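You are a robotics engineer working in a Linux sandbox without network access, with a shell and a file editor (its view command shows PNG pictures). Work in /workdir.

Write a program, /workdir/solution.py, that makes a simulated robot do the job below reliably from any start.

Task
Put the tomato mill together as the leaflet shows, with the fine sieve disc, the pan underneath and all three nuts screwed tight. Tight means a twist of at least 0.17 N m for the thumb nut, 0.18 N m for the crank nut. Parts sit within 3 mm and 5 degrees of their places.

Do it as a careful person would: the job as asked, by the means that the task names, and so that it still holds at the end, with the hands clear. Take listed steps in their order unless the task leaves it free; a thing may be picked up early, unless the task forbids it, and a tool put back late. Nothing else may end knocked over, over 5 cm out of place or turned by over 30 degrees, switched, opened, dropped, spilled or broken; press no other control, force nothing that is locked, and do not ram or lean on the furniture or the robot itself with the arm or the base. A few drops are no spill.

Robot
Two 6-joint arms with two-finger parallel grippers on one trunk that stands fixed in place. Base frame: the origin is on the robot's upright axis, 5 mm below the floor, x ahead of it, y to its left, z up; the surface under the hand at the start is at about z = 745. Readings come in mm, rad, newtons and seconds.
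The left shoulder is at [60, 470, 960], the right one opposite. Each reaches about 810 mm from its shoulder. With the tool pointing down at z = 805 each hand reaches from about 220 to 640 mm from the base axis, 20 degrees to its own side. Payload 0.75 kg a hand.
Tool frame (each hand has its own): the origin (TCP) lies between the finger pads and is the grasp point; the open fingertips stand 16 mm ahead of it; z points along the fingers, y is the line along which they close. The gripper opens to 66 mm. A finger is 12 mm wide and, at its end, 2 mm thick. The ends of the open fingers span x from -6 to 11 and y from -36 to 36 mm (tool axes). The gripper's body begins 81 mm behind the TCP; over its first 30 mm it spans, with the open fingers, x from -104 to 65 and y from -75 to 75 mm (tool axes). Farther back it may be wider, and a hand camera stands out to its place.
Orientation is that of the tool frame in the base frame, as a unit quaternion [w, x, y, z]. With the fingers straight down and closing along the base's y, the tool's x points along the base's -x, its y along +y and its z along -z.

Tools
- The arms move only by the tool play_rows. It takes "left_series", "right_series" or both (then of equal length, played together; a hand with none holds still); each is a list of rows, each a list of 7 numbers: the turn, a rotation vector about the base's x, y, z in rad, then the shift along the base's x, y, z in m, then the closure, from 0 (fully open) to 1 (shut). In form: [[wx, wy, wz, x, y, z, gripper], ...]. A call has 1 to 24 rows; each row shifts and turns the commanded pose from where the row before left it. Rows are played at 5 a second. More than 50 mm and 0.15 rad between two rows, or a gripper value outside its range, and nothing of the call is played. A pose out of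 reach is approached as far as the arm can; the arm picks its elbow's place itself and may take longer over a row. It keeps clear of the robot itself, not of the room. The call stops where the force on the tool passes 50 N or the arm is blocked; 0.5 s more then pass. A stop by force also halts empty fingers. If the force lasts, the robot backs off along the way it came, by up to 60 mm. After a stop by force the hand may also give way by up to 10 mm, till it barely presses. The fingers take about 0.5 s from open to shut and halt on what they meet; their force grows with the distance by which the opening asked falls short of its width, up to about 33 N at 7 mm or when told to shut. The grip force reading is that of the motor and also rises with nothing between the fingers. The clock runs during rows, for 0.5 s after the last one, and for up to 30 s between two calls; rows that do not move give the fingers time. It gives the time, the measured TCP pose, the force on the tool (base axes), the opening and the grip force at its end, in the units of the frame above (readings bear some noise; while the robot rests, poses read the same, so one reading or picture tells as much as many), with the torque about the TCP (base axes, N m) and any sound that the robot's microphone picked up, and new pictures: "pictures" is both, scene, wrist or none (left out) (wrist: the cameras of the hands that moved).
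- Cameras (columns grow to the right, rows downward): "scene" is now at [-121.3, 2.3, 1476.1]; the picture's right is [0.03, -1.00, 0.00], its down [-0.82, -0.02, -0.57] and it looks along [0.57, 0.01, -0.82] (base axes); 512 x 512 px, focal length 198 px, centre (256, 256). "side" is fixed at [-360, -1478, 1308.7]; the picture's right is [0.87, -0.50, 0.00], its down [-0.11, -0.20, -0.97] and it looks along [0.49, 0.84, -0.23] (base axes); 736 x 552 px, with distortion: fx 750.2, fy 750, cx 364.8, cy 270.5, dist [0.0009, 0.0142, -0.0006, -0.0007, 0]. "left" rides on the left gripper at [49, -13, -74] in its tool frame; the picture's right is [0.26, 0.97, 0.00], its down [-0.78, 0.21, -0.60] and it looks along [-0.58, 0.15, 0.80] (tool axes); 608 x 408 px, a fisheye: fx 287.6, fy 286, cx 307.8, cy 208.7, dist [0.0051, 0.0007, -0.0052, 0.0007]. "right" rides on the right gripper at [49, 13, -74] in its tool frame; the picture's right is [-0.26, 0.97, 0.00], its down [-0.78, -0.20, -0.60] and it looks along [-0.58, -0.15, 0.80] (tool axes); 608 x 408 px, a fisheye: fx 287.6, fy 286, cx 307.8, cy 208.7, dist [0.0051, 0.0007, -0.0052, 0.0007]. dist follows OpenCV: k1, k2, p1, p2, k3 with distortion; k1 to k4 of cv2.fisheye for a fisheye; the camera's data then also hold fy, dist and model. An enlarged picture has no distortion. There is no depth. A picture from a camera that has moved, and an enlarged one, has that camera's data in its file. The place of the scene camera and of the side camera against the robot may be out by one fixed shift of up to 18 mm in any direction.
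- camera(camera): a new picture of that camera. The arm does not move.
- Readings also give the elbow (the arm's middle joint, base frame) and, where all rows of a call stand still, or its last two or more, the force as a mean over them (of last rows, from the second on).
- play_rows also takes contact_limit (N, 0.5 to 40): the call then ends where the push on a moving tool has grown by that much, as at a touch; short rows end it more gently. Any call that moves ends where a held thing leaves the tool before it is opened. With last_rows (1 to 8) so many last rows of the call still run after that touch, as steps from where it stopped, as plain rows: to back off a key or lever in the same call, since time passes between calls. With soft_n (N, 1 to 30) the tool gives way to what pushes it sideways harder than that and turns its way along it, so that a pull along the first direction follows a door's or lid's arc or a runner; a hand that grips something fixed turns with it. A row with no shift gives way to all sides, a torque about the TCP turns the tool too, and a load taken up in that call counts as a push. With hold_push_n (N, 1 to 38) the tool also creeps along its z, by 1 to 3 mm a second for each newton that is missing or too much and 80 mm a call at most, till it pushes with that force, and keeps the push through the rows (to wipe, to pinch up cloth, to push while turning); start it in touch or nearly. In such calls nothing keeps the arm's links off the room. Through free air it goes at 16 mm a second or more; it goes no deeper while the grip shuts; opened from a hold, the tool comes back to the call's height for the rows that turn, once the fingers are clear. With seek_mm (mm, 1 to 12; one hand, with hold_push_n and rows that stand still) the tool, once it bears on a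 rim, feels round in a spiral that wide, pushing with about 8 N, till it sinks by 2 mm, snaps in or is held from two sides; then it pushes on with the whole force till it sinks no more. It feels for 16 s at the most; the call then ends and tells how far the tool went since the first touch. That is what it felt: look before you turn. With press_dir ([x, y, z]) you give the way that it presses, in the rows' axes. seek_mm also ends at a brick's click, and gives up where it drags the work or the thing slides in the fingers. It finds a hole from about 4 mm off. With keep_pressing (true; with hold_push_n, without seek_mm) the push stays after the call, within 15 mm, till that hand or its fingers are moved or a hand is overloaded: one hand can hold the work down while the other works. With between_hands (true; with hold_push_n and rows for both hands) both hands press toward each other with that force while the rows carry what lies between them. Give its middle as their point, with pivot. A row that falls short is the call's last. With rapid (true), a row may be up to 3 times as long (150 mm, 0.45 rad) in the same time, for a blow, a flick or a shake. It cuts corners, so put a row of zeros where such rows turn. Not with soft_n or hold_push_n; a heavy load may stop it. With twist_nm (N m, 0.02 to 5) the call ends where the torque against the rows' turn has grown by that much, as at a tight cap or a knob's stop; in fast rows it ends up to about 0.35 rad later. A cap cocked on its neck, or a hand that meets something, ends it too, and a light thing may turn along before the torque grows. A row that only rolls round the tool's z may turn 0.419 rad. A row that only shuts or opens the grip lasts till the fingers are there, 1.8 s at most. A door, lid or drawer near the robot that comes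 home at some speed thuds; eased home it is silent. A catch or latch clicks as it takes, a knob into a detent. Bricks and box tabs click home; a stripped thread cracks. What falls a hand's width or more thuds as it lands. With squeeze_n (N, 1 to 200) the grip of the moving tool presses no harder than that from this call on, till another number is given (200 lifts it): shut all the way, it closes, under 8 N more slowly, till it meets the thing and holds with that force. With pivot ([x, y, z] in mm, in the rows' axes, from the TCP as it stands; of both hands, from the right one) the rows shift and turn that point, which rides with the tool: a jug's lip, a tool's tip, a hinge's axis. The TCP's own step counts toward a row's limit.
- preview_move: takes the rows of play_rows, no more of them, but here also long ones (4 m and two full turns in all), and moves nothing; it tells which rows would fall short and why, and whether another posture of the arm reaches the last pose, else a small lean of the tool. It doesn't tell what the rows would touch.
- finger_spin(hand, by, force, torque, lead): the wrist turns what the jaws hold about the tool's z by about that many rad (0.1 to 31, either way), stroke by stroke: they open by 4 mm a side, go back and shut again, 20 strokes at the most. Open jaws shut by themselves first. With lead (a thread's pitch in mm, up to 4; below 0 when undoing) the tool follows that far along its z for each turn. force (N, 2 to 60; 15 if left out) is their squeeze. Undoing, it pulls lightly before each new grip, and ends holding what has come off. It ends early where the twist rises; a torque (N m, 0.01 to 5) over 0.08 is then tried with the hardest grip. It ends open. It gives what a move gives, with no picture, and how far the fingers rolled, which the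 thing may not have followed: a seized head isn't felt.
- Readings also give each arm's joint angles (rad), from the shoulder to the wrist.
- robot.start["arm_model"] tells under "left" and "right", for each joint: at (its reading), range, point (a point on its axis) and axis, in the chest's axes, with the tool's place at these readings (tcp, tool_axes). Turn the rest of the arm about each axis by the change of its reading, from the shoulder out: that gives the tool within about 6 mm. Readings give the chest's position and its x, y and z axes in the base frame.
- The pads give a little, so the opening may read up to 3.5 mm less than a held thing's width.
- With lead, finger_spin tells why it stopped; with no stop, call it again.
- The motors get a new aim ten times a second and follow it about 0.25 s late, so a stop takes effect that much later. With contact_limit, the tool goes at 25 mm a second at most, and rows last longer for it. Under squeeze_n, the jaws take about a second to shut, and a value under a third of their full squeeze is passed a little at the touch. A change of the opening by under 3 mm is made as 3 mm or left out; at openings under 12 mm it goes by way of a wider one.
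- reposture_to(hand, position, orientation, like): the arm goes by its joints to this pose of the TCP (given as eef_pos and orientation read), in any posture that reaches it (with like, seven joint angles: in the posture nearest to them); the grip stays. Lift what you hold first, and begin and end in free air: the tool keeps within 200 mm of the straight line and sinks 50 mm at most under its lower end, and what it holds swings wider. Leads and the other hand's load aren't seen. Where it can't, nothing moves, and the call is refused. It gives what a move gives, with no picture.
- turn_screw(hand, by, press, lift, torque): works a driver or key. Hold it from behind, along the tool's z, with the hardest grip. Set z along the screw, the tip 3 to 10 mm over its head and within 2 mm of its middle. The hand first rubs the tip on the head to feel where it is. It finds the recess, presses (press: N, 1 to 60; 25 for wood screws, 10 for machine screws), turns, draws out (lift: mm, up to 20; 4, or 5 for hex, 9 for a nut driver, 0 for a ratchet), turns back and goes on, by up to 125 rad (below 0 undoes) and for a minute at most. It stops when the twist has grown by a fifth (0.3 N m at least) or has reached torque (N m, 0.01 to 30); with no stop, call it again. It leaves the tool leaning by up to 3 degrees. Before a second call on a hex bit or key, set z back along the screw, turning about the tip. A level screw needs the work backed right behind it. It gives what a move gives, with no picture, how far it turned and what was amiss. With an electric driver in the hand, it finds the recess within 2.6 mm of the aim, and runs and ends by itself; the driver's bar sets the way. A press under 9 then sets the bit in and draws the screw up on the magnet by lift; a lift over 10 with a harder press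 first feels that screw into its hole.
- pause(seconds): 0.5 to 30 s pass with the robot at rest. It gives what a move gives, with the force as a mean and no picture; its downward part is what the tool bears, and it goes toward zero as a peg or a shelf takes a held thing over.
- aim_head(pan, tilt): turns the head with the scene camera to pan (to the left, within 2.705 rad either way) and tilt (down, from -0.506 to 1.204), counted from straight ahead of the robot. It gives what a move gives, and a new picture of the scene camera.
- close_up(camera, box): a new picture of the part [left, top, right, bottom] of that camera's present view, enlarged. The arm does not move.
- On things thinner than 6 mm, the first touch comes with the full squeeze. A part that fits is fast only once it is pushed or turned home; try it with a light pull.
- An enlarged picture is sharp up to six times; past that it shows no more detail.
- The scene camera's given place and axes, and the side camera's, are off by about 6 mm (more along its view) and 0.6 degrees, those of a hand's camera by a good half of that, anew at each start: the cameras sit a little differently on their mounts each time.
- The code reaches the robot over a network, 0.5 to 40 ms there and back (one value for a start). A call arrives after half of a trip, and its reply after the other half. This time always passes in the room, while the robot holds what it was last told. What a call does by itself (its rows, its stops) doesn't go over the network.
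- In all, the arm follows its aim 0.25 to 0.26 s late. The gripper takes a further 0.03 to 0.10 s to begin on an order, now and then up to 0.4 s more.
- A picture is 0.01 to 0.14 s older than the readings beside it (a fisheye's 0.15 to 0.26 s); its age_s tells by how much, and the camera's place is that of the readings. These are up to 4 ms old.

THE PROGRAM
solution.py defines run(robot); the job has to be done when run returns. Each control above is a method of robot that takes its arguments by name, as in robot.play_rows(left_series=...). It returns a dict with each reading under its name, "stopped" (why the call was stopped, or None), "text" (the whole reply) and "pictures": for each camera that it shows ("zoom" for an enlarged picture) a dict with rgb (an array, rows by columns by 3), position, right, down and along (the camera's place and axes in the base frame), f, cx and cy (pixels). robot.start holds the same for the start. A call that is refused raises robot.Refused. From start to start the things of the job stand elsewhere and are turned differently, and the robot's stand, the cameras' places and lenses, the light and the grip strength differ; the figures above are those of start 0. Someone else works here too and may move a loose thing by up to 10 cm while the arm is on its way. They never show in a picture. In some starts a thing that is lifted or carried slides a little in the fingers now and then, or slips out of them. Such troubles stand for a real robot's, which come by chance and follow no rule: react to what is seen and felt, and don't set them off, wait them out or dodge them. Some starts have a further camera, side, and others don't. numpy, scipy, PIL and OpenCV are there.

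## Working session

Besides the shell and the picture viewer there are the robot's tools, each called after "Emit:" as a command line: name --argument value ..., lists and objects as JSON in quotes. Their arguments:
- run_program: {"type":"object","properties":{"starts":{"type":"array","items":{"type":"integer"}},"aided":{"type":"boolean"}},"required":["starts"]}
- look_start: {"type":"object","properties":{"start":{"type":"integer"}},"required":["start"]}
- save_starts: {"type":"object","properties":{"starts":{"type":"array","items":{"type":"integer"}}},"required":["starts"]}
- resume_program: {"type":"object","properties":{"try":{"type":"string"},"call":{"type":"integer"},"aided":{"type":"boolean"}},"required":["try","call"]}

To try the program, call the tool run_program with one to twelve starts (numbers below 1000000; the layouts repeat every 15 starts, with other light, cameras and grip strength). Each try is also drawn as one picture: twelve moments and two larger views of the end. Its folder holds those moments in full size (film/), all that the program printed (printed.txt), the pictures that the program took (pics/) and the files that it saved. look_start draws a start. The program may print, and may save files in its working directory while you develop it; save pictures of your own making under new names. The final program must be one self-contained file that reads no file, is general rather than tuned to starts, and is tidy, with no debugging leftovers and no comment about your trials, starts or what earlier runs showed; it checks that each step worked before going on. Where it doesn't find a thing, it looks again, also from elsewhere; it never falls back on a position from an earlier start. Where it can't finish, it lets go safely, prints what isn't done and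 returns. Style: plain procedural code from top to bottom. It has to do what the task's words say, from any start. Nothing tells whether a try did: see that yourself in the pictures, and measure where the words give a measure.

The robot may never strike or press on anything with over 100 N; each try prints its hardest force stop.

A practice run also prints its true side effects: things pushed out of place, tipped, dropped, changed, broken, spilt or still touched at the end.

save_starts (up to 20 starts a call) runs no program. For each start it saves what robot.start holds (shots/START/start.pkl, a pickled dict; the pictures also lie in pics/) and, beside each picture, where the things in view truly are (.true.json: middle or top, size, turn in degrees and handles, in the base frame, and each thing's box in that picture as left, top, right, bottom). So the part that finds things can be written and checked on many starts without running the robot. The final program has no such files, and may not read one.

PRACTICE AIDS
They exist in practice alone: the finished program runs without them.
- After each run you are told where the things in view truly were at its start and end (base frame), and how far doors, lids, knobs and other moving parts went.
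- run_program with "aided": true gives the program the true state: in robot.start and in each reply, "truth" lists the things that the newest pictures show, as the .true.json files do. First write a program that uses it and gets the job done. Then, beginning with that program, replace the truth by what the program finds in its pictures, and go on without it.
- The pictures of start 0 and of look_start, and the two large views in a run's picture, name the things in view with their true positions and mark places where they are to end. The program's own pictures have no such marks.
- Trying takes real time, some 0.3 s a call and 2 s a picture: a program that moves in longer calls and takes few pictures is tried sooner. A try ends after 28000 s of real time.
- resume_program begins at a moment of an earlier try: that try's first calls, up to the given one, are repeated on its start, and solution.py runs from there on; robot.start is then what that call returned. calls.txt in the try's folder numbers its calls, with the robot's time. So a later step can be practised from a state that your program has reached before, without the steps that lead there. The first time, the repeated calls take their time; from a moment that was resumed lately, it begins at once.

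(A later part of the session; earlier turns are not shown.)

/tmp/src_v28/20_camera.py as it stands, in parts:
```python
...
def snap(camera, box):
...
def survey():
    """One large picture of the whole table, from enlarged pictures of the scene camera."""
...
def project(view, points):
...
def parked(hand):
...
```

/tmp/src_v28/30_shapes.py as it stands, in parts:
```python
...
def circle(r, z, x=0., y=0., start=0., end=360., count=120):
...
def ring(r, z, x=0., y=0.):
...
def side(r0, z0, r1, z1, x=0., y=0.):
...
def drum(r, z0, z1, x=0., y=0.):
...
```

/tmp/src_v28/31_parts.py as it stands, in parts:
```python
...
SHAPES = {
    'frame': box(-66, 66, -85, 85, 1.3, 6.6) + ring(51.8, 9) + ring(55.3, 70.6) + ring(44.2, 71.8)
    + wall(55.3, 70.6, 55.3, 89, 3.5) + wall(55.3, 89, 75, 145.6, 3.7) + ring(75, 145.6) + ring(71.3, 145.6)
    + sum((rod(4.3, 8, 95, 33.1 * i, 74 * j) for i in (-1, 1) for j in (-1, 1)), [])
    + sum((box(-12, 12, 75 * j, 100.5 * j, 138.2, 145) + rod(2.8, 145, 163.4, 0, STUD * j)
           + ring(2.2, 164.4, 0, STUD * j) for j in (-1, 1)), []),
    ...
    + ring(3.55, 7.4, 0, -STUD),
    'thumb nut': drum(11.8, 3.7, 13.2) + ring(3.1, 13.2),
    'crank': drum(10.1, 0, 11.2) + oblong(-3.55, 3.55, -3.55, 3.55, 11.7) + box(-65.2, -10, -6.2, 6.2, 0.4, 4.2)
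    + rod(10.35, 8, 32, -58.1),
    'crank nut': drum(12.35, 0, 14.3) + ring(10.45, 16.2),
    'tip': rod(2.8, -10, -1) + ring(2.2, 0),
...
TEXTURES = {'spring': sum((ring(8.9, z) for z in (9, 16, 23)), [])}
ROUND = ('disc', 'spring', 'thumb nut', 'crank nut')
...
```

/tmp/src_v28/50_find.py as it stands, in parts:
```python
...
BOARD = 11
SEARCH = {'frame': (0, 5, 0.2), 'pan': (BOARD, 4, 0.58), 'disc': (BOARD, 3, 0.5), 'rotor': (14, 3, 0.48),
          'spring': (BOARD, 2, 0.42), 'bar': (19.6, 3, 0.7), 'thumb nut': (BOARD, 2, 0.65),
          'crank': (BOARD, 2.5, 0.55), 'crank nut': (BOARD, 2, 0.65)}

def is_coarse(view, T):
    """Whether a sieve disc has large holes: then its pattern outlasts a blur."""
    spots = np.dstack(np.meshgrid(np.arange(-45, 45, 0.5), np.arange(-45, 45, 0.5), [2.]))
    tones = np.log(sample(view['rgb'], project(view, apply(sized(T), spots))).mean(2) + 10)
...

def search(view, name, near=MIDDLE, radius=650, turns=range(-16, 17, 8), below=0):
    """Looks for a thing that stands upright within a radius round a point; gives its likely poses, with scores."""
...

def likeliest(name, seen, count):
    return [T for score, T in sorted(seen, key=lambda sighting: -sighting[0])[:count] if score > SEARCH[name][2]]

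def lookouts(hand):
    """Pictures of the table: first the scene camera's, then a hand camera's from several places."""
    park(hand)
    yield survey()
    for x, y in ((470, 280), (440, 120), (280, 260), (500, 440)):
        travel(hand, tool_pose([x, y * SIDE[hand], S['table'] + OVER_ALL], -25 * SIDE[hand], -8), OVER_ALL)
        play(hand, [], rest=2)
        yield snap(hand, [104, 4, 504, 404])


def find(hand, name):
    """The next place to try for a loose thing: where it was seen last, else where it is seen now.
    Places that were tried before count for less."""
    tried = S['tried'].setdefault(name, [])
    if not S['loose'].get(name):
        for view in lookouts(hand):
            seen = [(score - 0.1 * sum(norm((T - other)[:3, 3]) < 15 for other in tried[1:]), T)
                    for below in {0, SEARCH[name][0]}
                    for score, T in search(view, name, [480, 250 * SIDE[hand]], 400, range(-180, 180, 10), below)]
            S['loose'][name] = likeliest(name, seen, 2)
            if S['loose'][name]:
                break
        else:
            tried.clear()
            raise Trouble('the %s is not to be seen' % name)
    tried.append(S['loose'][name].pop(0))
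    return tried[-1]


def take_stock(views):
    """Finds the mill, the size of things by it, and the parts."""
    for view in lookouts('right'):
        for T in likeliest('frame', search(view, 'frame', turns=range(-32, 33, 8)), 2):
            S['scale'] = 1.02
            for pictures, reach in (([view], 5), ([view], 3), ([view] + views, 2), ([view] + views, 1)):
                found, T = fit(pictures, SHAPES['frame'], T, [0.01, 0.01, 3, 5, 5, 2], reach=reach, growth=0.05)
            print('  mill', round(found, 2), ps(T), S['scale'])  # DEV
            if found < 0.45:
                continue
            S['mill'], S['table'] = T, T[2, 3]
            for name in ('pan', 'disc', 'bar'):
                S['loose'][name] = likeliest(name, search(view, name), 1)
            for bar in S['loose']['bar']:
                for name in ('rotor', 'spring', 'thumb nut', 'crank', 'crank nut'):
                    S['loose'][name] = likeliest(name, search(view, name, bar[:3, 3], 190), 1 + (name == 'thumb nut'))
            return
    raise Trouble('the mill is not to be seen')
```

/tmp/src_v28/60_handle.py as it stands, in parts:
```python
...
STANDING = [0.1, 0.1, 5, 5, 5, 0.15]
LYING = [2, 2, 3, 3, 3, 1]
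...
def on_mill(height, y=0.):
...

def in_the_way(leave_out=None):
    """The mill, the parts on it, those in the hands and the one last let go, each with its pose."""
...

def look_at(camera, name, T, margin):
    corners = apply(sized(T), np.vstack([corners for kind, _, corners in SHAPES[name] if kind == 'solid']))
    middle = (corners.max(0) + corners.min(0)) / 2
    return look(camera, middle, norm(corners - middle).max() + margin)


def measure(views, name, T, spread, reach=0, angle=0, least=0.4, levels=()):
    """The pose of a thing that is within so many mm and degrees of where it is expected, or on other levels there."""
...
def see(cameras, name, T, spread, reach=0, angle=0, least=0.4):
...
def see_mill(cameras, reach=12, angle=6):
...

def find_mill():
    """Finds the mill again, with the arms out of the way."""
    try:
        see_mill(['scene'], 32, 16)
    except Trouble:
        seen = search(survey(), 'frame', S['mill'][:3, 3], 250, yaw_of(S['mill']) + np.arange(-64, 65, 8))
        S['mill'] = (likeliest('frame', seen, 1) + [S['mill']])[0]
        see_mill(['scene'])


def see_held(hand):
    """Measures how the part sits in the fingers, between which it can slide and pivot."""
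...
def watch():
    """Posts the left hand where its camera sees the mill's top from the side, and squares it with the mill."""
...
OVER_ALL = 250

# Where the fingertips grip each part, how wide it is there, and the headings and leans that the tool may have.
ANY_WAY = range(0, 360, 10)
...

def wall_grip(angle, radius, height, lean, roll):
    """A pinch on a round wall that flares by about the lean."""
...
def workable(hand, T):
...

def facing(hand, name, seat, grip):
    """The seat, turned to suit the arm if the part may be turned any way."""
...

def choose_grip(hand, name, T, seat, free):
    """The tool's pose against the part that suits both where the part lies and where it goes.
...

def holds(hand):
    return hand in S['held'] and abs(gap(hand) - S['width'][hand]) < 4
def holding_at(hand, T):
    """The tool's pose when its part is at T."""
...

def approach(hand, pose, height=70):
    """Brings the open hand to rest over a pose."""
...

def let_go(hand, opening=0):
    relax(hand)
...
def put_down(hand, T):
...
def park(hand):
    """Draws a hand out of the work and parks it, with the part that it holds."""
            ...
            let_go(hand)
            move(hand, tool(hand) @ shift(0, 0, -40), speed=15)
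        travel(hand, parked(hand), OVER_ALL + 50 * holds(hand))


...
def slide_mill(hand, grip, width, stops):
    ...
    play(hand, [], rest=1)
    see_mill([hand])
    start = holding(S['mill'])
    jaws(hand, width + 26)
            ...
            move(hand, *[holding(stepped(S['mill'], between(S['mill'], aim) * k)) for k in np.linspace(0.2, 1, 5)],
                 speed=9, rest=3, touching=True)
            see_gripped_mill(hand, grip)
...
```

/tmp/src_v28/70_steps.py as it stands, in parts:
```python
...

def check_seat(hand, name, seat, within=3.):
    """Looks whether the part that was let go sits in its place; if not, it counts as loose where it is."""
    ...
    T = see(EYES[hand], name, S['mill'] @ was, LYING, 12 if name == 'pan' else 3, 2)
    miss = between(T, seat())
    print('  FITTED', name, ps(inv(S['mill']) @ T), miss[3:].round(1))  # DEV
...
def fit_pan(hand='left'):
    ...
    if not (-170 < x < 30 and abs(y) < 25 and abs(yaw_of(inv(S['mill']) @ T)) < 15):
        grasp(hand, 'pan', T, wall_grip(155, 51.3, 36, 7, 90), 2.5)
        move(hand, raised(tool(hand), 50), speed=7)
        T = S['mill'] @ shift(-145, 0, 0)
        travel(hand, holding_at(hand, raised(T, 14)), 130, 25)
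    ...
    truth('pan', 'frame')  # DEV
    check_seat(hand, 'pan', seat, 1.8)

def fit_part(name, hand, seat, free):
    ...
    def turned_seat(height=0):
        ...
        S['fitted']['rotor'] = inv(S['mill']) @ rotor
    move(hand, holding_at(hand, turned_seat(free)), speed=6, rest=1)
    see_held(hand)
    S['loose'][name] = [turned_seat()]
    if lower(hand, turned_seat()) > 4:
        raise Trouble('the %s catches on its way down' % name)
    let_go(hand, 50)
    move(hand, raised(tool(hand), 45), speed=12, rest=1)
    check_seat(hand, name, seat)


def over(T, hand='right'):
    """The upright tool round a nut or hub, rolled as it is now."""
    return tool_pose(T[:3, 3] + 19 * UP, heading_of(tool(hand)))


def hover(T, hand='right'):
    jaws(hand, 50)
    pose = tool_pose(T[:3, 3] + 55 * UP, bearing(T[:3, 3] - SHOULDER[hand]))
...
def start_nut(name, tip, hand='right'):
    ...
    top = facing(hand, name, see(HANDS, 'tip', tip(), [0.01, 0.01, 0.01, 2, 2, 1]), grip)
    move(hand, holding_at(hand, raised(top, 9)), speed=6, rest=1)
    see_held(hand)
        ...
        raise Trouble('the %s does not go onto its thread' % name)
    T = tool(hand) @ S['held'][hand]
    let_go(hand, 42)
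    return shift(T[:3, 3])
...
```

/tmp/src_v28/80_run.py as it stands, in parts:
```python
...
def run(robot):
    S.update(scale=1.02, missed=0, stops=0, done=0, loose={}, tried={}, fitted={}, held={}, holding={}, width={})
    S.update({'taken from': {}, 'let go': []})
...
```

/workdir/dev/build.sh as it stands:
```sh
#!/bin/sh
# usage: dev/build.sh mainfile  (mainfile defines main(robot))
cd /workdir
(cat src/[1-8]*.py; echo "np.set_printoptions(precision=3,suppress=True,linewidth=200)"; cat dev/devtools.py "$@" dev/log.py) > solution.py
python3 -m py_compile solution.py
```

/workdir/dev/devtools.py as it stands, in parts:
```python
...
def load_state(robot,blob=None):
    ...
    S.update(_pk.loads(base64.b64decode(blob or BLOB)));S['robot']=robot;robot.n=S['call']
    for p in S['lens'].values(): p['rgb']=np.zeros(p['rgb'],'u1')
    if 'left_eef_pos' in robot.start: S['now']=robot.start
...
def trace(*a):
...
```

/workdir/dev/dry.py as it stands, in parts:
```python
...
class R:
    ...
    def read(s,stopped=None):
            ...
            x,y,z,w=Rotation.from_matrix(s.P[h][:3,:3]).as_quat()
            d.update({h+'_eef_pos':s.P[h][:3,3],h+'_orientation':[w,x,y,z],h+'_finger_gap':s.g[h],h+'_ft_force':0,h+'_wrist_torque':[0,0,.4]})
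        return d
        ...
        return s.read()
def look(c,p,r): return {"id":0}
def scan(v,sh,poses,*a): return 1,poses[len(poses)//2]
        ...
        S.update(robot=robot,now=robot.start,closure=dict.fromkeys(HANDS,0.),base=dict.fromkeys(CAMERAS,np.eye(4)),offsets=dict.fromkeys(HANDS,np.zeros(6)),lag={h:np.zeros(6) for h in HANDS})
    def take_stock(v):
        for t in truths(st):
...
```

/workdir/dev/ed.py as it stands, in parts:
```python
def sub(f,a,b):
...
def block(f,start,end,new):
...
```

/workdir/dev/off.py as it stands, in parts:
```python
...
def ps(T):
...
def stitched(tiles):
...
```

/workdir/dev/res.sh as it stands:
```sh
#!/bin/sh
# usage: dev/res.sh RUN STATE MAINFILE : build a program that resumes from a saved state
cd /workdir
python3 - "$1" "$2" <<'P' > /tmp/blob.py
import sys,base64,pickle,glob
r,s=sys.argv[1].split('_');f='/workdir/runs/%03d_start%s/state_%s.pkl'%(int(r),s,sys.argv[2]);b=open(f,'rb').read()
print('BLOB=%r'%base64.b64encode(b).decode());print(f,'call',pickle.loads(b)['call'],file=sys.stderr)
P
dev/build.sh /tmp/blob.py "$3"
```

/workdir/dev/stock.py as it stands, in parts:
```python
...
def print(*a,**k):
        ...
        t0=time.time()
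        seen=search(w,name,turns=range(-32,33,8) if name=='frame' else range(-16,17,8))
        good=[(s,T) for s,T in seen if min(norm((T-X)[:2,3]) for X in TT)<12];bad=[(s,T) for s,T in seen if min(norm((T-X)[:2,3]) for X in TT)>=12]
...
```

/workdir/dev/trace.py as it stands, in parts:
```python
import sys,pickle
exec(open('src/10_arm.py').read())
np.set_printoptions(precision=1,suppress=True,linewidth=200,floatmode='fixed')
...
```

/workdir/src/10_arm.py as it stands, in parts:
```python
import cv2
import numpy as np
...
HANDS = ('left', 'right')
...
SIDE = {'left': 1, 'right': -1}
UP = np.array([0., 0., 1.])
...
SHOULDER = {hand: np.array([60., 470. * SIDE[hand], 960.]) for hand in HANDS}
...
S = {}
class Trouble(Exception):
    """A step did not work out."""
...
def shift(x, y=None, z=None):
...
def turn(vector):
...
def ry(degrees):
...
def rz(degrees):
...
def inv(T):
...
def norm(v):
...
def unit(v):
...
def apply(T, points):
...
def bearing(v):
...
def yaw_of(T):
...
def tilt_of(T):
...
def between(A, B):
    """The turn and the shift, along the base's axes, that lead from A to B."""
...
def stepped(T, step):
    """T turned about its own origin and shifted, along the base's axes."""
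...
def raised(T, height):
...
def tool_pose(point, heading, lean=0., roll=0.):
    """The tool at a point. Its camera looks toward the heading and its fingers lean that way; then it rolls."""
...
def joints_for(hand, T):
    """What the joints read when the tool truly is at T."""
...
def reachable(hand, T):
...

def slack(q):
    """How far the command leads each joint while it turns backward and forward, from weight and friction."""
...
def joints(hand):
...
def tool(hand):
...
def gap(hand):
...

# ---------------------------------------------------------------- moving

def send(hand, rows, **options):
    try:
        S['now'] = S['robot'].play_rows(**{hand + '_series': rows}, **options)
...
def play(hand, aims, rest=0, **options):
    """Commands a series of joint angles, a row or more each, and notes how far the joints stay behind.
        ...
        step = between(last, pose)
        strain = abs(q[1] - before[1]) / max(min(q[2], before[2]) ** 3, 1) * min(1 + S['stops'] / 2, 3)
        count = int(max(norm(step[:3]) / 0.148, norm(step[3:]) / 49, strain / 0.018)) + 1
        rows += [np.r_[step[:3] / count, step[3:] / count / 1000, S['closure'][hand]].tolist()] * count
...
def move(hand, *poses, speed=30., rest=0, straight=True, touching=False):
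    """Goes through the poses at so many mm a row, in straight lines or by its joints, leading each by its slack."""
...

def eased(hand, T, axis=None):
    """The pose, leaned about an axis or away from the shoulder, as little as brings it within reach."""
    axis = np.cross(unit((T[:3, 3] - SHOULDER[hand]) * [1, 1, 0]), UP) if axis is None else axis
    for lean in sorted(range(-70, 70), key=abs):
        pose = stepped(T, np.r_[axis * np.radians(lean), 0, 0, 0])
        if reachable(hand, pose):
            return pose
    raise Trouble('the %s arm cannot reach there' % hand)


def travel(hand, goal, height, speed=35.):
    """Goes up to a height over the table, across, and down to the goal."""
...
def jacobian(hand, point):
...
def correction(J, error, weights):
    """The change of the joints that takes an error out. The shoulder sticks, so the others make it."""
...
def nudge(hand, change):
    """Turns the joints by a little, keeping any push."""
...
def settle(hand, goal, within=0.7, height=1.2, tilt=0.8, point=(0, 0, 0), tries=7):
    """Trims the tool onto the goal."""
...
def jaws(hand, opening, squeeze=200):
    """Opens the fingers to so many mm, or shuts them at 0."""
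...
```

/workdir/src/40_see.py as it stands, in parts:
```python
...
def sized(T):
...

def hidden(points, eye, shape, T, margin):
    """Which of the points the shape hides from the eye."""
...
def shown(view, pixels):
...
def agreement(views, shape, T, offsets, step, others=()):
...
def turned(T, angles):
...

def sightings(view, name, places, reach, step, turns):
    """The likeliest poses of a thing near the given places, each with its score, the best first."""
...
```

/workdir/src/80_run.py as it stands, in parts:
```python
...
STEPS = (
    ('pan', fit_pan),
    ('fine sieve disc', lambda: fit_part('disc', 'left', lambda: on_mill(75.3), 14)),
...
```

```bash
cd /workdir && cat > /tmp/e.py <<'E'
exec(open('/workdir/dev/ed.py').read())
# ---- arm
block('10_arm.py','def slack(','def slack(','''def strain(hand, T):
    """How far the elbow is straighter than is good for fine moves, in rad."""
    return max(0.9 - joints_for(hand, T)[2], 0)


''')
sub('10_arm.py',"        strain = abs(","        effort = abs(")
sub('10_arm.py',"strain / 0.018","effort / 0.018")
sub('10_arm.py',"max(min(q[2], before[2]) ** 3, 1)","max(min(q[2], before[2]) ** 3, 0.6)")
block('10_arm.py','def eased(','def travel(','''def eased(hand, T, axis=None):
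    """The pose, leaned about an axis or away from the shoulder, as little as brings it within easy reach."""
    axis = np.cross(unit((T[:3, 3] - SHOULDER[hand]) * [1, 1, 0]), UP) if axis is None else axis
    poses = [stepped(T, np.r_[axis * np.radians(lean), 0, 0, 0]) for lean in sorted(range(-70, 70, 2), key=abs)]
    poses = [pose for pose in poses if reachable(hand, pose)]
    if not poses:
        raise Trouble('the %s arm cannot reach there' % hand)
    return min(poses, key=lambda pose: max(strain(hand, pose), 0.1))


''')
sub('10_arm.py',"""

# ---------------------------------------------------------------- moving
""",'''

def bears_down(hand):
    """Whether the hand pushes on something below it, by more than the joints' friction makes out."""
    return S['now'][hand + '_ft_force'][2] > 7


# ---------------------------------------------------------------- moving
''')
# ---- see
block('40_see.py','def hidden(','def hidden(','''def corners(name, T):
    return apply(sized(T), np.vstack([points for kind, _, points in SHAPES[name] if kind == 'solid']))


def middle_of(name, T):
    return (corners(name, T).max(0) + corners(name, T).min(0)) / 2


''')
# ---- handle
block('60_handle.py','def look_at(','def measure(','''def look_at(camera, name, T, margin):
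    return look(camera, middle_of(name, T), norm(corners(name, T) - middle_of(name, T)).max() + margin)


''')
block('60_handle.py','def find_mill(','def see_held(','''def find_mill():
    """Finds the mill again, with the arms out of the way."""
    seen = search(survey(), 'frame', standing('frame', range(-128, 41, 8)), S['mill'][:3, 3], 250)
    S['mill'] = (likeliest('frame', seen, 1) + [S['mill']])[0]
    see_mill(['scene'])


''')
block('60_handle.py','# Where the fingertips','def wall_grip(','''# Where the pads grip each part, how wide it is there, the headings that the tool may have, and its greatest lean.
ANY_WAY = range(0, 360, 10)
GRIPS = {'pan': ([-112, 0, 33], 15.8, [0], 45),
         'disc': ([0, 0, 12.5], 17.1, ANY_WAY, 10),
         'rotor': ([0, 0, 71], 11.3, ANY_WAY, 60),
         'spring': ([0, 0, 25], 17.7, ANY_WAY, 55),
         'bar': ([0, 0, 5], 24.5, [90, -90], 40),
         'thumb nut': ([0, 0, 10.5], 23.6, ANY_WAY, 55),
         'crank': ([0, 0, 10], 20.2, [-10, 0, 10, 20], 45),
         'knob': ([-58.1, 0, 22], 20.7, ANY_WAY, 60),
         'crank nut': ([0, 0, 11], 24.7, ANY_WAY, 55)}
PLATFORM = block(-300, 180, -700, 700, 0, 100)


def grip_on(place, heading, lean):
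    return tool_pose(np.multiply(GRIPS[place][0], S['scale']), heading, lean) @ shift(0, 0, -8)


''')
block('60_handle.py','def facing(','def facing(','''def hand_points(pose, opening):
    """Points all over the fingers and the gripper's body."""
    finger = np.vstack([np.linspace((tip, 1, 16), (root, y, -45), 24) for tip, root in ((-3, -22), (7.5, 25))
                        for y in (19, 38)]) + [0, opening / 2, 0]
    body = np.mgrid[-104:66:8, -75:76:10, -111:-80:30].reshape(3, -1).T
    return apply(pose, np.vstack([finger, finger * [1, -1, 1], body]))


def clear(pose, opening):
    """Whether a hand there stays off the table, the mill and the robot's own platform."""
    points = hand_points(pose, opening)
    return points[:, 2].min() > S['table'] and not any(
        (apply(inv(sized(T)), points) @ planes[:, :3].T + planes[:, 3] < 1).all(1).any()
        for shape, T in the_work() + [(PLATFORM, shift(0, 0, S['table']))] for kind, planes, _ in shape if kind == 'solid')


''')
block('60_handle.py','def in_the_way(','def look_at(','''def the_work():
    return [(SHAPES[name], S['mill'] @ T) for name, T in dict(S['fitted'], frame=np.eye(4)).items()]


def in_the_way(name):
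    """What may hide a thing: the mill, the parts on it, those in the hands and the one last let go."""
    loose = [(S['holding'][hand], tool(hand) @ T) for hand, T in S['held'].items()] + S['let go']
    things = the_work() + [(SHAPES[other], T) for other, T in loose]
    return [(shape, T) for shape, T in things if shape is not SHAPES[name]]


''')
block('60_handle.py','def choose_grip(','def holds(','''def awkwardness(hand, pose):
    """After a grip that failed, the wrist prefers another side."""
    return 25 * strain(hand, raised(pose, 30)) + abs(joints_for(hand, pose)[5] - (0, 1, -1)[S['missed'] % 3]) ** 3 / 5


def grips(hand, name, T, place, leans):
    """The ways to take a part as it lies, each as its cost and the tool's pose against the part."""
    floor = min(corners(name, T)[:, 2].min(), S['table'] + BOARD * S['scale'])
    for lean, heading in itertools.product(leans, GRIPS[place][2]):
        pose = T @ grip_on(place, heading, lean)
        if pose[2, 2] < -0.45 and abs(pose[2, 1]) < 0.6:
            short = min(hand_points(pose, GRIPS[place][1] + 16)[:, 2].min() - floor - 2, 0) / pose[2, 2]
            pose = pose @ shift(0, 0, -short)
            if short < 7.5 and workable(hand, pose):
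                yield lean / 12 + short / 2 + 4 * abs(pose[2, 1]) + awkwardness(hand, pose), inv(T) @ pose


def choose_grip(hand, name, T, seat, free):
    """The grip that best suits both where the part lies and where it goes, or None."""
    options = []
    for cost, grip in grips(hand, name, T, name, range(0, GRIPS[name][3] + 1, 5)):
        end = facing(hand, name, seat, grip) @ grip
        if workable(hand, end) and reachable(hand, raised(end, free)):
            options.append((cost + awkwardness(hand, end), grip))
    options.sort(key=lambda option: option[0])
    return next((grip for _, grip in options if clear(T @ grip, GRIPS[name][1] + 16)), None)


''')
block('60_handle.py','def approach(','def let_go(','''def approach(hand, pose, distance=70):
    """Brings the open hand to rest short of a pose."""
    goal = eased(hand, pose @ shift(0, 0, -distance))
    jaws(hand, 66)
    near = norm((goal - tool(hand))[:2, 3]) < 20 and tool(hand)[2, 3] > pose[2, 3] + 15
    travel(hand, goal, 0 if near else OVER_ALL)
    play(hand, [], rest=1)


def close_in(hand, name, T, grip):
    """Comes up to a part and measures it from two sides on the way."""
    hovers = [T @ grip @ rz(angle) for angle in (60, -60, 30, -30) if name != 'pan']
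    hovers = [pose for pose in hovers if workable(hand, pose @ shift(0, 0, -70)) and clear(pose @ shift(0, 0, -50), 76)]
    approach(hand, (hovers + [T @ grip])[0])
    spread = STANDING if T[2, 3] < S['table'] + 25 and tilt_of(T) < 3 else LYING
    views = [look_at(hand, name, T, 20)]
    levels = [S['table'] + z * S['scale'] for z in {0, BOARD, SEARCH[name][0]} if spread is STANDING]
    T = measure(views, name, T, spread, 16, 6, 0.42, levels)
    move(hand, T @ grip @ shift(0, 0, -30), speed=20, rest=1)
    views.append(look_at(hand, name, T, 12))
    sight = unit(middle_of(name, T) - views[0]['place'][:3, 3])
    T = scan(views, SHAPES[name], [shift(sight * depth) @ T for depth in range(-14, 15)], 0.7, 0.7, in_the_way(name))[1]
    measure(views[1:], name, T, spread, least=0.42)
    return measure(views, name, T, spread[:5] + [2])


def grasp(hand, name, T, grip, width):
    """Shuts the fingers on a part and notes how they hold it."""
    T = close_in(hand, name, T, grip)
    goal = T @ grip
    jaws(hand, width + 16)
    move(hand, goal, speed=8)
    if bears_down(hand):
        goal = raised(goal, np.clip((tool(hand) - goal)[2, 3] + 1, 0, 3))
    settle(hand, goal, 1, 1.5, 1.2)
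    blocked = norm((tool(hand) - goal)[:3, 3]) > 4
    print('  at grip', name, round(180 - tilt_of(grip)), joints(hand).round(2), between(T @ grip, tool(hand))[3:].round(1))  # DEV
    if not blocked:
        jaws(hand, 0, 12)
    if blocked or abs(jaws(hand, 0) - width * S['scale'] + 1) > 3:
        S['missed'] += 1
        raise Trouble('the fingers did not get round the %s' % name)
    S['let go'] = []
    S['held'][hand], S['holding'][hand], S['width'][hand], S['taken from'][hand] = inv(tool(hand)) @ T, name, gap(hand), T


def pick_up(hand, name, T, grip, width):
    grasp(hand, name, T, grip, width)
    move(hand, raised(tool(hand), 50), speed=7)


def lay_out(hand, name, T, seat, free):
    """Lays a part that cannot be fitted from where it lies on the open table, turned so that it can."""
    place = 'knob' if name == 'crank' and tilt_of(T) > 45 else name
    width = GRIPS[place][1]
    options = sorted(grips(hand, name, T, place, range(0, 181, 5)), key=lambda option: option[0])
    for tilt, direction in itertools.product((0, 90) if name in ROUND else (0,), range(-20, 340, 20)):
        rest = shift(300, 240 * SIDE[hand], S['table']) @ resting(name, rz(direction) @ ry(tilt))
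        if choose_grip(hand, name, rest, seat, free) is None:
            continue
        for _, grip in options:
            goal = rest @ rz(90 - bearing(grip[:3, 1])) if name in ROUND else rest
            if workable(hand, goal @ grip) and clear(goal @ grip, width + 12) and clear(T @ grip, width + 16):
                print('  lay out', name, tilt, direction, round(180 - tilt_of(grip)))  # DEV
                pick_up(hand, name, T, grip, width)
                put_down(hand, goal)
                return goal
    raise Trouble('the %s cannot be taken as it lies' % name)


def take(hand, name, seat, free=0):
    """Picks a part up by a grip that suits its seat, unless the hand has it already."""
    if hand not in S['held']:
        T = find(hand, name)
        grip = choose_grip(hand, name, T, seat, free)
        if grip is None:
            S['loose'][name] = [lay_out(hand, name, T, seat, free)]
            raise Trouble('the %s had to be laid out anew' % name)
        pick_up(hand, name, T, grip, GRIPS[name][1])


def lower(hand, seat):
    """Lowers the held part straight onto its seat, with a light push; where it catches, rubs it round a little.
    Gives its height over the seat."""
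    weights = 1 / np.r_[np.radians([0.8, 0.8, 0.3]), 0.4, 0.4, 1]
    lowest, stalls, rubs = np.inf, 0, 0
    while True:
        error = between(tool(hand) @ S['held'][hand], seat)
        height, J = -error[5], jacobian(hand, S['held'][hand][:3, 3])
        trace(np.degrees(error[:3]).round(1), error[3:].round(1), S['now'][hand + '_ft_force'], stalls)  # DEV
        stalls += 1
        if height < lowest - (1.8 if rubs else 0.9):
            if rubs and lowest > 4:
                see_held(hand)
                seat = shift(*np.clip(-error[3:5], -2, 2), 0) @ seat
            lowest, stalls, rubs = height, 0, 0
        if norm(error[3:5]) > 7 or rubs > 3 or stalls > 12:
            print('  caught', round(height, 1), error[3:5].round(1), stalls)  # DEV
            return max(height, norm(error[3:5]))
        if height < -3 or (height < 1.2 and stalls > 1) or (height < 2.8 and rubs):
            print('  lowered', round(height, 1), error[3:5].round(1), stalls)  # DEV
            return height
        if stalls > 2 and bears_down(hand):
            rubs += 1
            if rubs == 1: print('  rub at', round(height, 1))  # DEV
            aim, arm = joints(hand) + S['lag'][hand], {'crank': 25, 'bar': 120}.get(S['holding'][hand], np.inf)
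            offsets = circle(0.6 + 1.1 * rubs, 0, count=12)
            steps = np.c_[0 * offsets[:, :2], offsets[np.arange(13) * 3 % 12, 1] / arm, offsets]
            play(hand, [aim + correction(J, step, weights) for step in steps] + [aim])
        else:
            sink = -1.4 * inv(J)[:, 5] * ([0, 1, 1, 0, 0, 0] if stalls else 1) * (not stalls or not bears_down(hand))
            nudge(hand, sink + 0.7 * correction(J, error * [1, 1, 1, 1, 1, 0], weights))


def insert(hand, seat, height, within):
    """Lowers the held part from a height onto its seat. Where it catches, lifts it, looks again and aims a little aside."""
    for aside in np.r_[np.zeros((2, 3)), circle(1.4, 0, count=4)[:4]]:
        move(hand, holding_at(hand, raised(seat(), height)), speed=6, rest=1)
        see_held(hand)
        height = lower(hand, shift(aside) @ seat())
        if height < within:
            return
        height += 7
    raise Trouble('the %s catches on its way down' % S['holding'][hand])


''')
sub('60_handle.py',"""            move(hand, tool(hand) @ shift(0, 0, -40), speed=15)
        travel(hand, parked(hand), OVER_ALL + 50 * holds(hand))
""","""            move(hand, tool(hand) @ shift(0, 0, -40), speed=15)
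        travel(hand, parked(hand), OVER_ALL + 50 * holds(hand))
""")
sub('60_handle.py',"speed=9, rest=3","speed=7, rest=3")
sub('10_arm.py',"import cv2","import itertools\n\nimport cv2")
# ---- steps
block('70_steps.py','def check_seat(','    miss = between(T, seat())','''def check_seat(cameras, name, seat, within=3.):
    """Looks whether the part that was let go sits in its place; if not, it counts as loose where it is."""
    T = see(cameras, name, seat() @ rz(yaw_of(inv(seat()) @ S['let go'][0][1])), LYING, 12 if name == 'pan' else 3, 2)
''')
sub('70_steps.py',"""        grasp(hand, 'pan', T, wall_grip(155, 51.3, 36, 7, 90), 2.5)
        move(hand, raised(tool(hand), 50), speed=7)
""","""        pick_up(hand, 'pan', T, wall_grip(155, 51.3, 36, 7, 90), 2.5)
""")
sub('70_steps.py',"    check_seat(hand, 'pan', seat, 1.8)","    see_mill([hand])\n    check_seat([hand], 'pan', seat, 1.8)")
block('70_steps.py',"    move(hand, holding_at(hand, turned_seat(free))",'def over(','''    S['loose'][name] = [turned_seat()]
    insert(hand, turned_seat, free, 4)
    let_go(hand, 50)
    move(hand, raised(tool(hand), 45), speed=12, rest=1)
    if hand == 'left':
        park(hand)
        see_mill(['scene'])
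        watch()
        hover(on_mill(120))
    else:
        see_mill(HANDS)
    check_seat(HANDS, name, seat)


''')
block('70_steps.py',"    move(hand, holding_at(hand, raised(top, 9))","    T = tool(hand) @ S['held'][hand]\n    let_go(hand, 42)","""    insert(hand, lambda: raised(top, -4.8), 14, 2.8)
""")
sub('70_steps.py',"    check_seat(hand, name, seat)\n\n\ndef crank_seat","    check_seat(HANDS, name, seat)\n\n\ndef crank_seat") if 0 else None
s=open('/workdir/src/70_steps.py').read().replace("check_seat(hand, name, seat)","check_seat(HANDS, name, seat)");open('/workdir/src/70_steps.py','w').write(s)
sub('80_run.py',"    ('pan', fit_pan),","    ('mill within reach', fetch_mill),\n    ('pan', fit_pan),")
E
python3 /tmp/e.py
```

```text
(no output)
```

```bash
cd /workdir && cat > /tmp/e.py <<'E'
exec(open('/workdir/dev/ed.py').read())
block('40_see.py','def sightings(',None,'''def hone(views, name, T, reach, angle):
    """Closes in on a thing that may lie any way, by ever smaller turns and shifts. Gives what fit gives."""
    shape, others = SHAPES[name] + TEXTURES.get(name, []), in_the_way(name)
    for share in (1, 0.8, 0.6, 0.4, 0.25, 0.15):
        middle = middle_of(name, T)
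        sight = unit(middle - views[0]['place'][:3, 3])
        turns = np.radians(angle * share) * np.r_[[[0, 0, 0]], np.eye(3), -np.eye(3)]
        depths = np.linspace(-reach, reach, 7 if share == 1 else 3) * share ** 2 if len(views) > 1 else [0]
        poses = [shift(middle + sight * depth) @ turn(vector) @ shift(-middle) @ T for vector in turns for depth in depths]
        T = scan(views, shape, poses, reach * share / 2, reach * share / 6, others)[1]
    return fit(views, SHAPES[name], T, [4, 4, 4, 3, 3, 3], others)


def sightings(view, name, attitudes, places, reach, step):
    """The likeliest poses of a thing near the given places, each with its score, the best first."""
    shape, offsets, rough = SHAPES[name] + TEXTURES.get(name, []), lattice(reach, step) @ LEVEL, []
    for place in places:
        if shown(view, project(view, place[:3, 3] + offsets)).mean() > 0.2:
            scores = np.array([agreement([view], shape, place @ T, offsets, step) for T in attitudes])
            best = scores.max(0).reshape(round(2 * reach / step) + 1, -1)
            for peak in np.flatnonzero((best == cv2.dilate(best, np.ones((9, 9)))) & (best > 0.05)):
                rough.append((best.flat[peak], shift(offsets[peak]) @ place @ attitudes[scores[:, peak].argmax()]))
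    rough = sorted(rough, key=lambda seen: -seen[0])[:60]
    out = []
    for _, T in sorted(rough, key=lambda seen: looks_amiss(view, name, seen[1]) - seen[0])[:6]:
        if tilt_of(T) > 1:
            found, T = hone([view], name, T, 4 * step, 10)
        else:
            T = scan([view], shape, turned(T, [0] if name in ROUND else range(-6, 7, 2)), step, step / 3)[1]
            found, T = fit([view], SHAPES[name], T, [0.01, 0.01, 3, 5, 5, 0.01])
        if all(norm(T[:3, 3] - other[:3, 3]) > 15 for _, other in out):
            out.append(((found + scan([view], shape, [T], 0, 1)[0]) / 2 - looks_amiss(view, name, T), T))
    return sorted(out, key=lambda seen: -seen[0])


''')
block('50_find.py','def search(','def likeliest(','''def standing(name, yaws):
    """The poses in which a thing is laid out, over the table's level."""
    return turned(shift(0, 0, SEARCH[name][0] * S['scale']), [0] if name in ROUND else yaws)


def resting(name, attitude):
    """A thing in some attitude, set on the level with its middle over the origin."""
    return shift(*-middle_of(name, attitude)[:2], -corners(name, attitude)[:, 2].min()) @ attitude


def fallen(name):
    return [raised(resting(name, rz(direction) @ ry(tilt) @ rz(spin)), BOARD / 2)
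            for tilt, spin in FALLEN[name] for direction in range(0, 360, 15)]


def search(view, name, attitudes, near=MIDDLE, radius=650):
    """Looks for a thing within a radius round a point; gives its likely poses, with scores."""
    step = SEARCH[name][1]
    reach = step * round(min(24 * step, norm(view['place'][:3, 3] - near) / 10, 72) / step)
    places = [shift(x, y, S['table']) for x in np.arange(190 + reach, 800, 2 * reach)
              for y in np.arange(-600, 660, 2 * reach) if np.hypot(x - near[0], y - near[1]) < radius + reach]
    seen = sightings(view, name, attitudes, places, reach, step)
    print('  search', name, [(round(float(score), 2), T[:2, 3].astype(int).tolist(), int(tilt_of(T))) for score, T in seen[:3]])  # DEV
    return [(score, T) for score, T in seen if not (name == 'disc' and is_coarse(view, T))]


''')
sub('50_find.py',"""

def is_coarse""","""
# How a part that has fallen may lie, other than upright: its tilt, and its turn about its own axis.
FALLEN = {'pan': [(7, spin) for spin in range(0, 360, 90)], 'disc': [(14, 0)], 'bar': [(20, 0), (8, 90)],
          'rotor': [(tilt, spin) for tilt in (22, 118) for spin in range(0, 360, 24)], 'spring': [(90, 0)],
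          'thumb nut': [(90, 0)], 'crank': [(90, 90), (90, -90)], 'crank nut': [(90, 0)]}


def is_coarse""")
block('50_find.py','def lookouts(','def take_stock(','''def lookouts(hand):
    """Pictures of the table: first the scene camera's, then a hand camera's from several places."""
    park(hand)
    yield survey()
    for x, y in ((470, 280), (440, 120), (280, 260), (500, 440)):
        jaws(hand, 66)
        travel(hand, tool_pose([x, y * SIDE[hand], S['table'] + OVER_ALL], -25 * SIDE[hand], -8), OVER_ALL)
        play(hand, [], rest=2)
        yield snap(hand, [104, 4, 504, 404])


def inspect(hand, name, T, view):
    """Looks closely, from two sides, at what seems to be a part. Gives what fit gives."""
    middle, views = middle_of(name, T), []
    above = eased(hand, tool_pose(middle + 30 * UP, bearing(middle - SHOULDER[hand])))
    for angle in (50, -50):
        pose = shift(middle - above[:3, 3]) @ above @ rz(angle)
        approach(hand, pose, next((way for way in range(100, 240, 20) if clear(pose @ shift(0, 0, 25 - way), 76)), 240))
        views.append(look_at(hand, name, T, 25))
    guesses = [hone([view] + views, name, T, 15, 14)[1]]
    guesses += [guesses[0] @ shift(0, 0, 16) @ rx(180)] * ('nut' in name)
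    found, T = max((hone(views, name, guess, 6, 6) for guess in guesses), key=lambda fitted: fitted[0])
    print('  inspect', name, [v['id'] for v in views], round(found, 2), round(looks_amiss(views[0], name, T), 2), ps(T), round(tilt_of(T)))  # DEV
    return found - looks_amiss(views[0], name, T), T


def find(hand, name):
    """Where a loose part was seen last; once that place was tried, where and how it lies now."""
    if S['loose'].get(name):
        return S['loose'][name].pop(0)
    rejected = []
    for view in lookouts(hand):
        for attitudes, least in ((standing(name, range(0, 360, 10)), 1), (fallen(name), 0.7)):
            seen = search(view, name, attitudes, np.array([480, 250 * SIDE[hand], S['table']]), 330)
            for score, T in seen[:3]:
                if score > least * SEARCH[name][2] and all(norm((T - other).ravel()) > 3 for other in rejected):
                    rejected.append(T)
                    found, T = inspect(hand, name, T, view)
                    if found > 0.55:
                        return T
    raise Trouble('the %s is not to be seen' % name)


''')
sub('50_find.py',"search(view, 'frame', turns=range(-32, 33, 8))","search(view, 'frame', standing('frame', range(-32, 33, 8)))")
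sub('50_find.py',"""                S['loose'][name] = likeliest(name, search(view, name), 1)
""","""                S['loose'][name] = likeliest(name, search(view, name, standing(name, range(-16, 17, 8))), 1)
""")
sub('50_find.py',"""                    S['loose'][name] = likeliest(name, search(view, name, bar[:3, 3], 190), 1 + (name == 'thumb nut'))
""","""                    seen = search(view, name, standing(name, range(-16, 17, 8)), bar[:3, 3], 160)
                    S['loose'][name] = likeliest(name, seen, 1 + (name == 'thumb nut'))
""")
sub('80_run.py',"loose={}, tried={},","loose={},")
sub('31_parts.py',"ring(3.1, 13.2),","ring(3.1, 13.2) + drum(6, 0, 3.7) + ring(3.1, 0),")
sub('31_parts.py',"ring(10.45, 16.2),","ring(10.45, 16.2) + ring(3.1, 0),")
s=open('/workdir/dev/stock.py').read().replace("search(w,name,turns=range(-32,33,8) if name=='frame' else range(-16,17,8))","search(w,name,standing(name,range(-32,33,8) if name=='frame' else range(-16,17,8)))");open('/workdir/dev/stock.py','w').write(s)
s=open('/workdir/dev/dry.py').read().replace('def look(c,p,r): return {"id":0}','def look(c,p,r): return {"id":0,"place":shift(0,0,2000)}\ndef find_mill(): pass').replace("h+'_ft_force':0","h+'_ft_force':[0,0,0]");open('/workdir/dev/dry.py','w').write(s)
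E
python3 /tmp/e.py; time python3 dev/stock.py 28_5 28_6 28_13; time python3 dev/dry.py
```

```text
28_5 frame 6.1s | 0.78 [0.76 0.12 0.12] | false 0.22 [0.35 0.2  0.08][ 458 -535]
28_5 pan 1.1s | 0.79 [0.12 0.16 0.06] | false 0.46 [0.24 0.23 0.13][519  64]
28_5 disc 0.2s | 0.77 [0.08 0.07 0.35] | false 0.41 [0.17 0.21 0.29][ 560 -420]
28_5 bar 0.6s | 0.94 [0.07 0.04 0.04] | false 0.66 [0.07 0.04 0.03][ 456 -297]
28_5 rotor 1.0s | 0.74 [0.1  0.09 0.16] | false 0.39 [0.13 0.01 0.  ][ 327 -633]
28_5 spring 0.3s | 0.69 [0.12 0.14 0.4 ] | false 0.44 [0.05 0.04 0.2 ][483 134]
28_5 thumb nut 0.3s | 0.92 [0.32 1.1  0.21] 0.92 [0.33 1.13 0.21] | false 0.38 [0.27 0.42 0.17][ 491 -369]
28_5 crank 1.1s | 0.75 [0.18 0.28 0.18] | false 0.46 [0.1  0.26 0.1 ][480  74]
28_5 crank nut 0.3s | 0.86 [0.09 0.08 0.07] | false 0.52 [0.1  0.14 0.28][ 545 -376]
28_6 frame 5.8s | 0.75 [0.71 0.35 0.11] | false 0.22 [0.5  0.25 0.06][607  67]
28_6 pan 1.1s | 0.79 [0.17 0.12 0.05] | false 0.34 [0.39 0.21 0.14][698 208]
28_6 disc 0.2s | 0.77 [0.16 0.04 0.14] | false 0.35 [0.2  0.16 0.12][ 486 -272]
28_6 bar 0.6s | 0.89 [0.16 0.03 0.04] | false 0.44 [0.15 0.23 0.1 ][417 286]
28_6 rotor 1.0s | 0.65 [0.19 0.05 0.14] | false 0.28 [0.26 0.27 0.1 ][550 190]
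28_6 spring 0.3s | 0.52 [0.16 0.11 0.28] | false 0.37 [0.22 0.12 0.05][ 480 -520]
28_6 thumb nut 0.3s | 0.88 [0.49 0.91 0.17] 0.88 [0.51 0.91 0.18] | false 0.47 [0.32 0.64 0.3 ][ 610 -239]
28_6 crank 1.0s | 0.71 [0.27 0.43 0.22] | false 0.46 [0.17 0.26 0.11][669 211]
28_6 crank nut 0.4s | 0.87 [0.19 0.06 0.14] | false 0.50 [0.21 0.19 0.3 ][ 638 -219]
28_13 frame 5.9s | 0.78 [0.66 0.28 0.11] | false 0.21 [0.4  0.23 0.11][ 442 -496]
28_13 pan 1.2s | 0.78 [0.13 0.15 0.05] | false 0.37 [0.3  0.3  0.08][ 430 -592]
28_13 disc 0.2s | 0.81 [0.08 0.05 0.22] | false 0.30 [0.13 0.14 0.06][ 447 -233]
28_13 bar 0.6s | 0.92 [0.05 0.02 0.04] | false 0.41 [0.18 0.24 0.12][434 348]
28_13 rotor 1.1s | 0.69 [0.1  0.11 0.15] | false 0.28 [0.21 0.33 0.1 ][522 -42]
28_13 spring 0.4s | 0.60 [0.1  0.08 0.37] | false 0.51 [0.09 0.05 0.65][657 317]
28_13 thumb nut 0.3s | 0.92 [0.37 0.71 0.13] 0.91 [0.39 0.71 0.14] | false 0.39 [0.32 0.55 0.26][ 579 -205]
28_13 crank 1.0s | 0.72 [0.24 0.36 0.22] | false 0.43 [0.2  0.27 0.12][691 249]
28_13 crank nut 0.3s | 0.86 [0.08 0.04 0.09] | false 0.49 [0.14 0.14 0.31][ 610 -192]
0 dic 0 1.47 | ror 20 1.05 | spg 5 1.00 | bar 0 1.35 | tht 0 1.34 | tht 0 1.61 | crk 5 1.01 | crt 0 1.81
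1 dic 0 1.58 | ror 30 1.04 | spg 15 1.03 | bar 0 1.12 | tht 0 1.10 | tht 0 1.41 | crk 15 1.04 | crt 0 1.66
2 dic 0 1.65 | ror 30 0.99 | spg 25 0.98 | bar 0 1.06 | tht 0 1.24 | tht 0 1.43 | crk 20 0.92 | crt 0 1.56
3 dic 0 1.54 | ror 10 1.04 | spg 0 1.01 | bar 0 1.56 | tht 0 1.60 | tht 0 1.80 | crk 0 1.07 | crt 0 1.96
4 dic 0 1.33 | ror 25 0.98 | spg 15 1.03 | bar 0 1.19 | tht 0 1.22 | tht 0 1.48 | crk 10 0.91 | crt 0 1.69
5 dic 0 1.10 | ror 0 1.11 | spg 0 1.36 | bar 0 1.79 | tht 0 1.80 | tht 0 2.01 | crk 0 1.40 | crt 0 2.18
6 dic 0 1.54 | ror 30 1.00 | spg 25 0.95 | bar 0 1.08 | tht 0 1.29 | tht 0 1.45 | crk 20 0.91 | crt 0 1.56
7 dic 0 1.98 | ror 50 0.88 | spg 40 0.90 | bar 35 0.85 | tht 10 1.01 | tht 0 1.00 | crk 40 0.97 | crt 0 1.21
8 dic 0 1.37 | ror 15 1.06 | spg 5 1.03 | bar 0 1.48 | tht 0 1.53 | tht 0 1.74 | crk 0 0.95 | crt 0 1.91
9 dic 0 1.62 | ror 25 1.01 | spg 15 1.02 | bar 0 1.22 | tht 0 1.28 | tht 0 1.52 | crk 10 0.91 | crt 0 1.71
10 dic 0 1.29 | ror 20 0.95 | spg 15 1.03 | bar 0 1.29 | tht 0 1.39 | tht 0 1.59 | crk 10 0.95 | crt 0 1.74
11 dic 0 1.24 | ror 10 1.07 | spg 0 1.11 | bar 0 1.57 | tht 0 1.58 | tht 0 1.80 | crk 0 1.15 | crt 0 1.99
12 dic 0 1.37 | ror 25 0.98 | spg 15 1.05 | bar 0 1.22 | tht 0 1.24 | tht 0 1.51 | crk 10 0.94 | crt 0 1.72
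13 dic 0 1.54 | ror 30 0.99 | spg 20 1.02 | bar 0 1.10 | tht 0 1.16 | tht 0 1.43 | crk 15 0.92 | crt 0 1.63
14 dic 0 1.53 | ror 35 1.04 | spg 25 1.02 | bar 0 1.00 | tht 0 1.10 | tht 0 1.35 | crk 20 0.94 | crt 0 1.54
real	0m33.430s
user	0m43.416s
sys	0m0.991s

real	0m56.364s
user	0m55.482s
sys	0m0.061s
```

```bash
cd /workdir && python3 - <<'E'
s=open('/workdir/dev/devtools.py').read().replace("    for p in S['lens'].values(): p['rgb']","    if S.pop('tried',None) is not None: S['done']+=1\n    for p in S['lens'].values(): p['rgb']");open('/workdir/dev/devtools.py','w').write(s)
E
printf 'main=run\nPATIENCE=3\nLAST=4\n' > /tmp/main.py; dev/res.sh 28_5 trouble2_0 /tmp/main.py
```

```text
/workdir/runs/028_start5/state_trouble2_0.pkl call 295
```

Emit:
resume_program --try "028_start5" --call 295 --aided true

```text
start 5: the program ran to its end; ended at 652 s after 81 calls; force stops 0; side effects: none; picture: runs/030_start5/film.png
truly, at the start (base frame, mm): mill frame middle [523.0, -68.0, 823.0], turned -98.0 degrees; catch pan middle [605.0, 281.0, 770.0], turned -99.0 degrees; fine sieve disc middle [496.0, 143.0, 756.0], turned -99.0 degrees; paddle rotor middle [564.0, -278.0, 804.0], turned -101.0 degrees; coil spring middle [563.0, -419.0, 765.0], turned -101.0 degrees; cross bar middle [452.0, -312.0, 761.0], turned -101.0 degrees; crank middle [521.0, -370.0, 767.0], turned -101.0 degrees; thumb nut middle [403.0, -227.0, 754.0], turned -101.0 degrees; thumb nut middle [390.0, -295.0, 754.0], turned -101.0 degrees; crank nut middle [376.0, -368.0, 756.0], turned -101.0 degrees; crank board middle [486.0, -318.0, 751.0], turned -101.0 degrees; checked towel middle [416.0, -657.0, 759.0], its own corners [[389.0, -645.0, 738.0], [517.0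, -616.0, 738.0], [513.0, -706.0, 738.0], [259.0, -735.0, 738.0]], 23% lying open
truly, at the end (base frame, mm): mill frame middle [284.0, -29.0, 823.0], turned -180.0 degrees; catch pan middle [282.0, 10.0, 769.0], turned -178.0 degrees; fine sieve disc middle [285.0, -29.0, 825.0], turned -132.0 degrees; paddle rotor middle [571.0, -256.0, 805.0], turned -106.0 degrees; coil spring middle [561.0, -419.0, 765.0], turned -101.0 degrees; cross bar middle [451.0, -312.0, 761.0], turned -101.0 degrees; crank middle [520.0, -371.0, 767.0], turned -101.0 degrees; thumb nut middle [401.0, -227.0, 754.0], turned -101.0 degrees; thumb nut middle [388.0, -295.0, 754.0], turned -101.0 degrees; crank nut middle [374.0, -369.0, 756.0], turned -101.0 degrees; checked towel middle [416.0, -657.0, 759.0], its own corners [[389.0, -645.0, 738.0], [517.0, -616.0, 738.0], [513.0, -706.0, 738.0], [259.0, -735.0, 738.0]], 23% lying open; crank board middle [485.0, -319.0, 751.0], turned -101.0 degrees
Trying again, as the rotor does not sit in the fingers as it should.
Trying again, as the right arm cannot reach there.
Trying again, as the right arm cannot reach there.
Trying again, as the right arm cannot reach there.
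Giving up, as a step failed again and again. Not done: rotor, spring, cross bar, first thumb nut, second thumb nut, crank, knob to the front, crank nut.
real 429 cpu 248
```

```bash
cd /workdir && cut -c1-200 runs/030_start5/out.txt
```

```text
301   held rotor [0, 1] 0.18 0.24 [-0.2 0.3 -0.0 yaw 0.9 tilt 1.8 1.1] 0.0
301 Trying again, as the rotor does not sit in the fingers as it should.
316   search frame [(0.58, [284, -34], 0), (0.15, [420, -276], 0), (0.13, [474, -111], 0)]
317   see frame [8] 0.71 [284.5 -34.3 738.3 yaw -89.7 tilt -0.0 0.0]
322   see frame [9] 0.78 [283.9 -34.4 739.1 yaw -89.7 tilt 0.0 0.1]
328   search rotor [(0.36, [713, 0], 0), (0.34, [756, -1], 0), (0.33, [730, 0], 0)]
328   search rotor [(0.58, [573, 105], 108), (0.55, [299, -28], 111), (0.49, [352, -286], 120)]
328 Trying again, as the right arm cannot reach there.
338   search frame [(0.58, [284, -34], 0), (0.15, [420, -276], 0), (0.13, [474, -111], 0)]
339   see frame [22] 0.71 [284.5 -34.3 738.3 yaw -89.7 tilt -0.0 0.0]
344   see frame [23] 0.76 [284.2 -34.4 738.4 yaw -89.7 tilt 0.0 0.0]
350   search rotor [(0.35, [713, 0], 0), (0.34, [756, -1], 0), (0.33, [730, 0], 0)]
350   search rotor [(0.59, [574, 105], 108), (0.56, [303, -28], 107), (0.49, [353, -287], 118)]
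350 Trying again, as the right arm cannot reach there.
360   search frame [(0.58, [284, -34], 0), (0.16, [420, -276], 0), (0.13, [474, -111], 0)]
361   see frame [36] 0.71 [284.5 -34.3 738.3 yaw -89.7 tilt -0.0 0.0]
366   see frame [37] 0.77 [284.7 -34.3 738.5 yaw -89.7 tilt -0.0 -0.0]
372   search rotor [(0.36, [713, 0], 0), (0.34, [756, -1], 0), (0.34, [730, 0], 0)]
372   search rotor [(0.61, [574, 105], 109), (0.6, [302, -30], 107), (0.49, [352, -287], 118)]
372 Trying again, as the right arm cannot reach there.
372 Giving up, as a step failed again and again. Not done: rotor, spring, cross bar, first thumb nut, second thumb nut, crank, knob to the front, crank nut.
376 real 429 cpu 248
```

```bash
cd /workdir && cat > /tmp/t.py <<'E'
exec(open('/workdir/dev/off.py').read())
V=views('30_5');w=stitched(V[10:16])
cv2.imwrite('/tmp/a.png',cv2.resize(w['rgb'][...,::-1],None,fx=0.7,fy=0.7))
c=project(w,np.array([571,-256,790.])).astype(int)
im=cv2.resize(w['rgb'][c[1]-100:c[1]+100,c[0]-100:c[0]+100,::-1],(716,716),interpolation=cv2.INTER_CUBIC)
cv2.imwrite('/tmp/m.png',np.hstack([cv2.imread('/tmp/a.png')[:716],im]))
E
python3 /tmp/t.py
```

```text
(no output)
```

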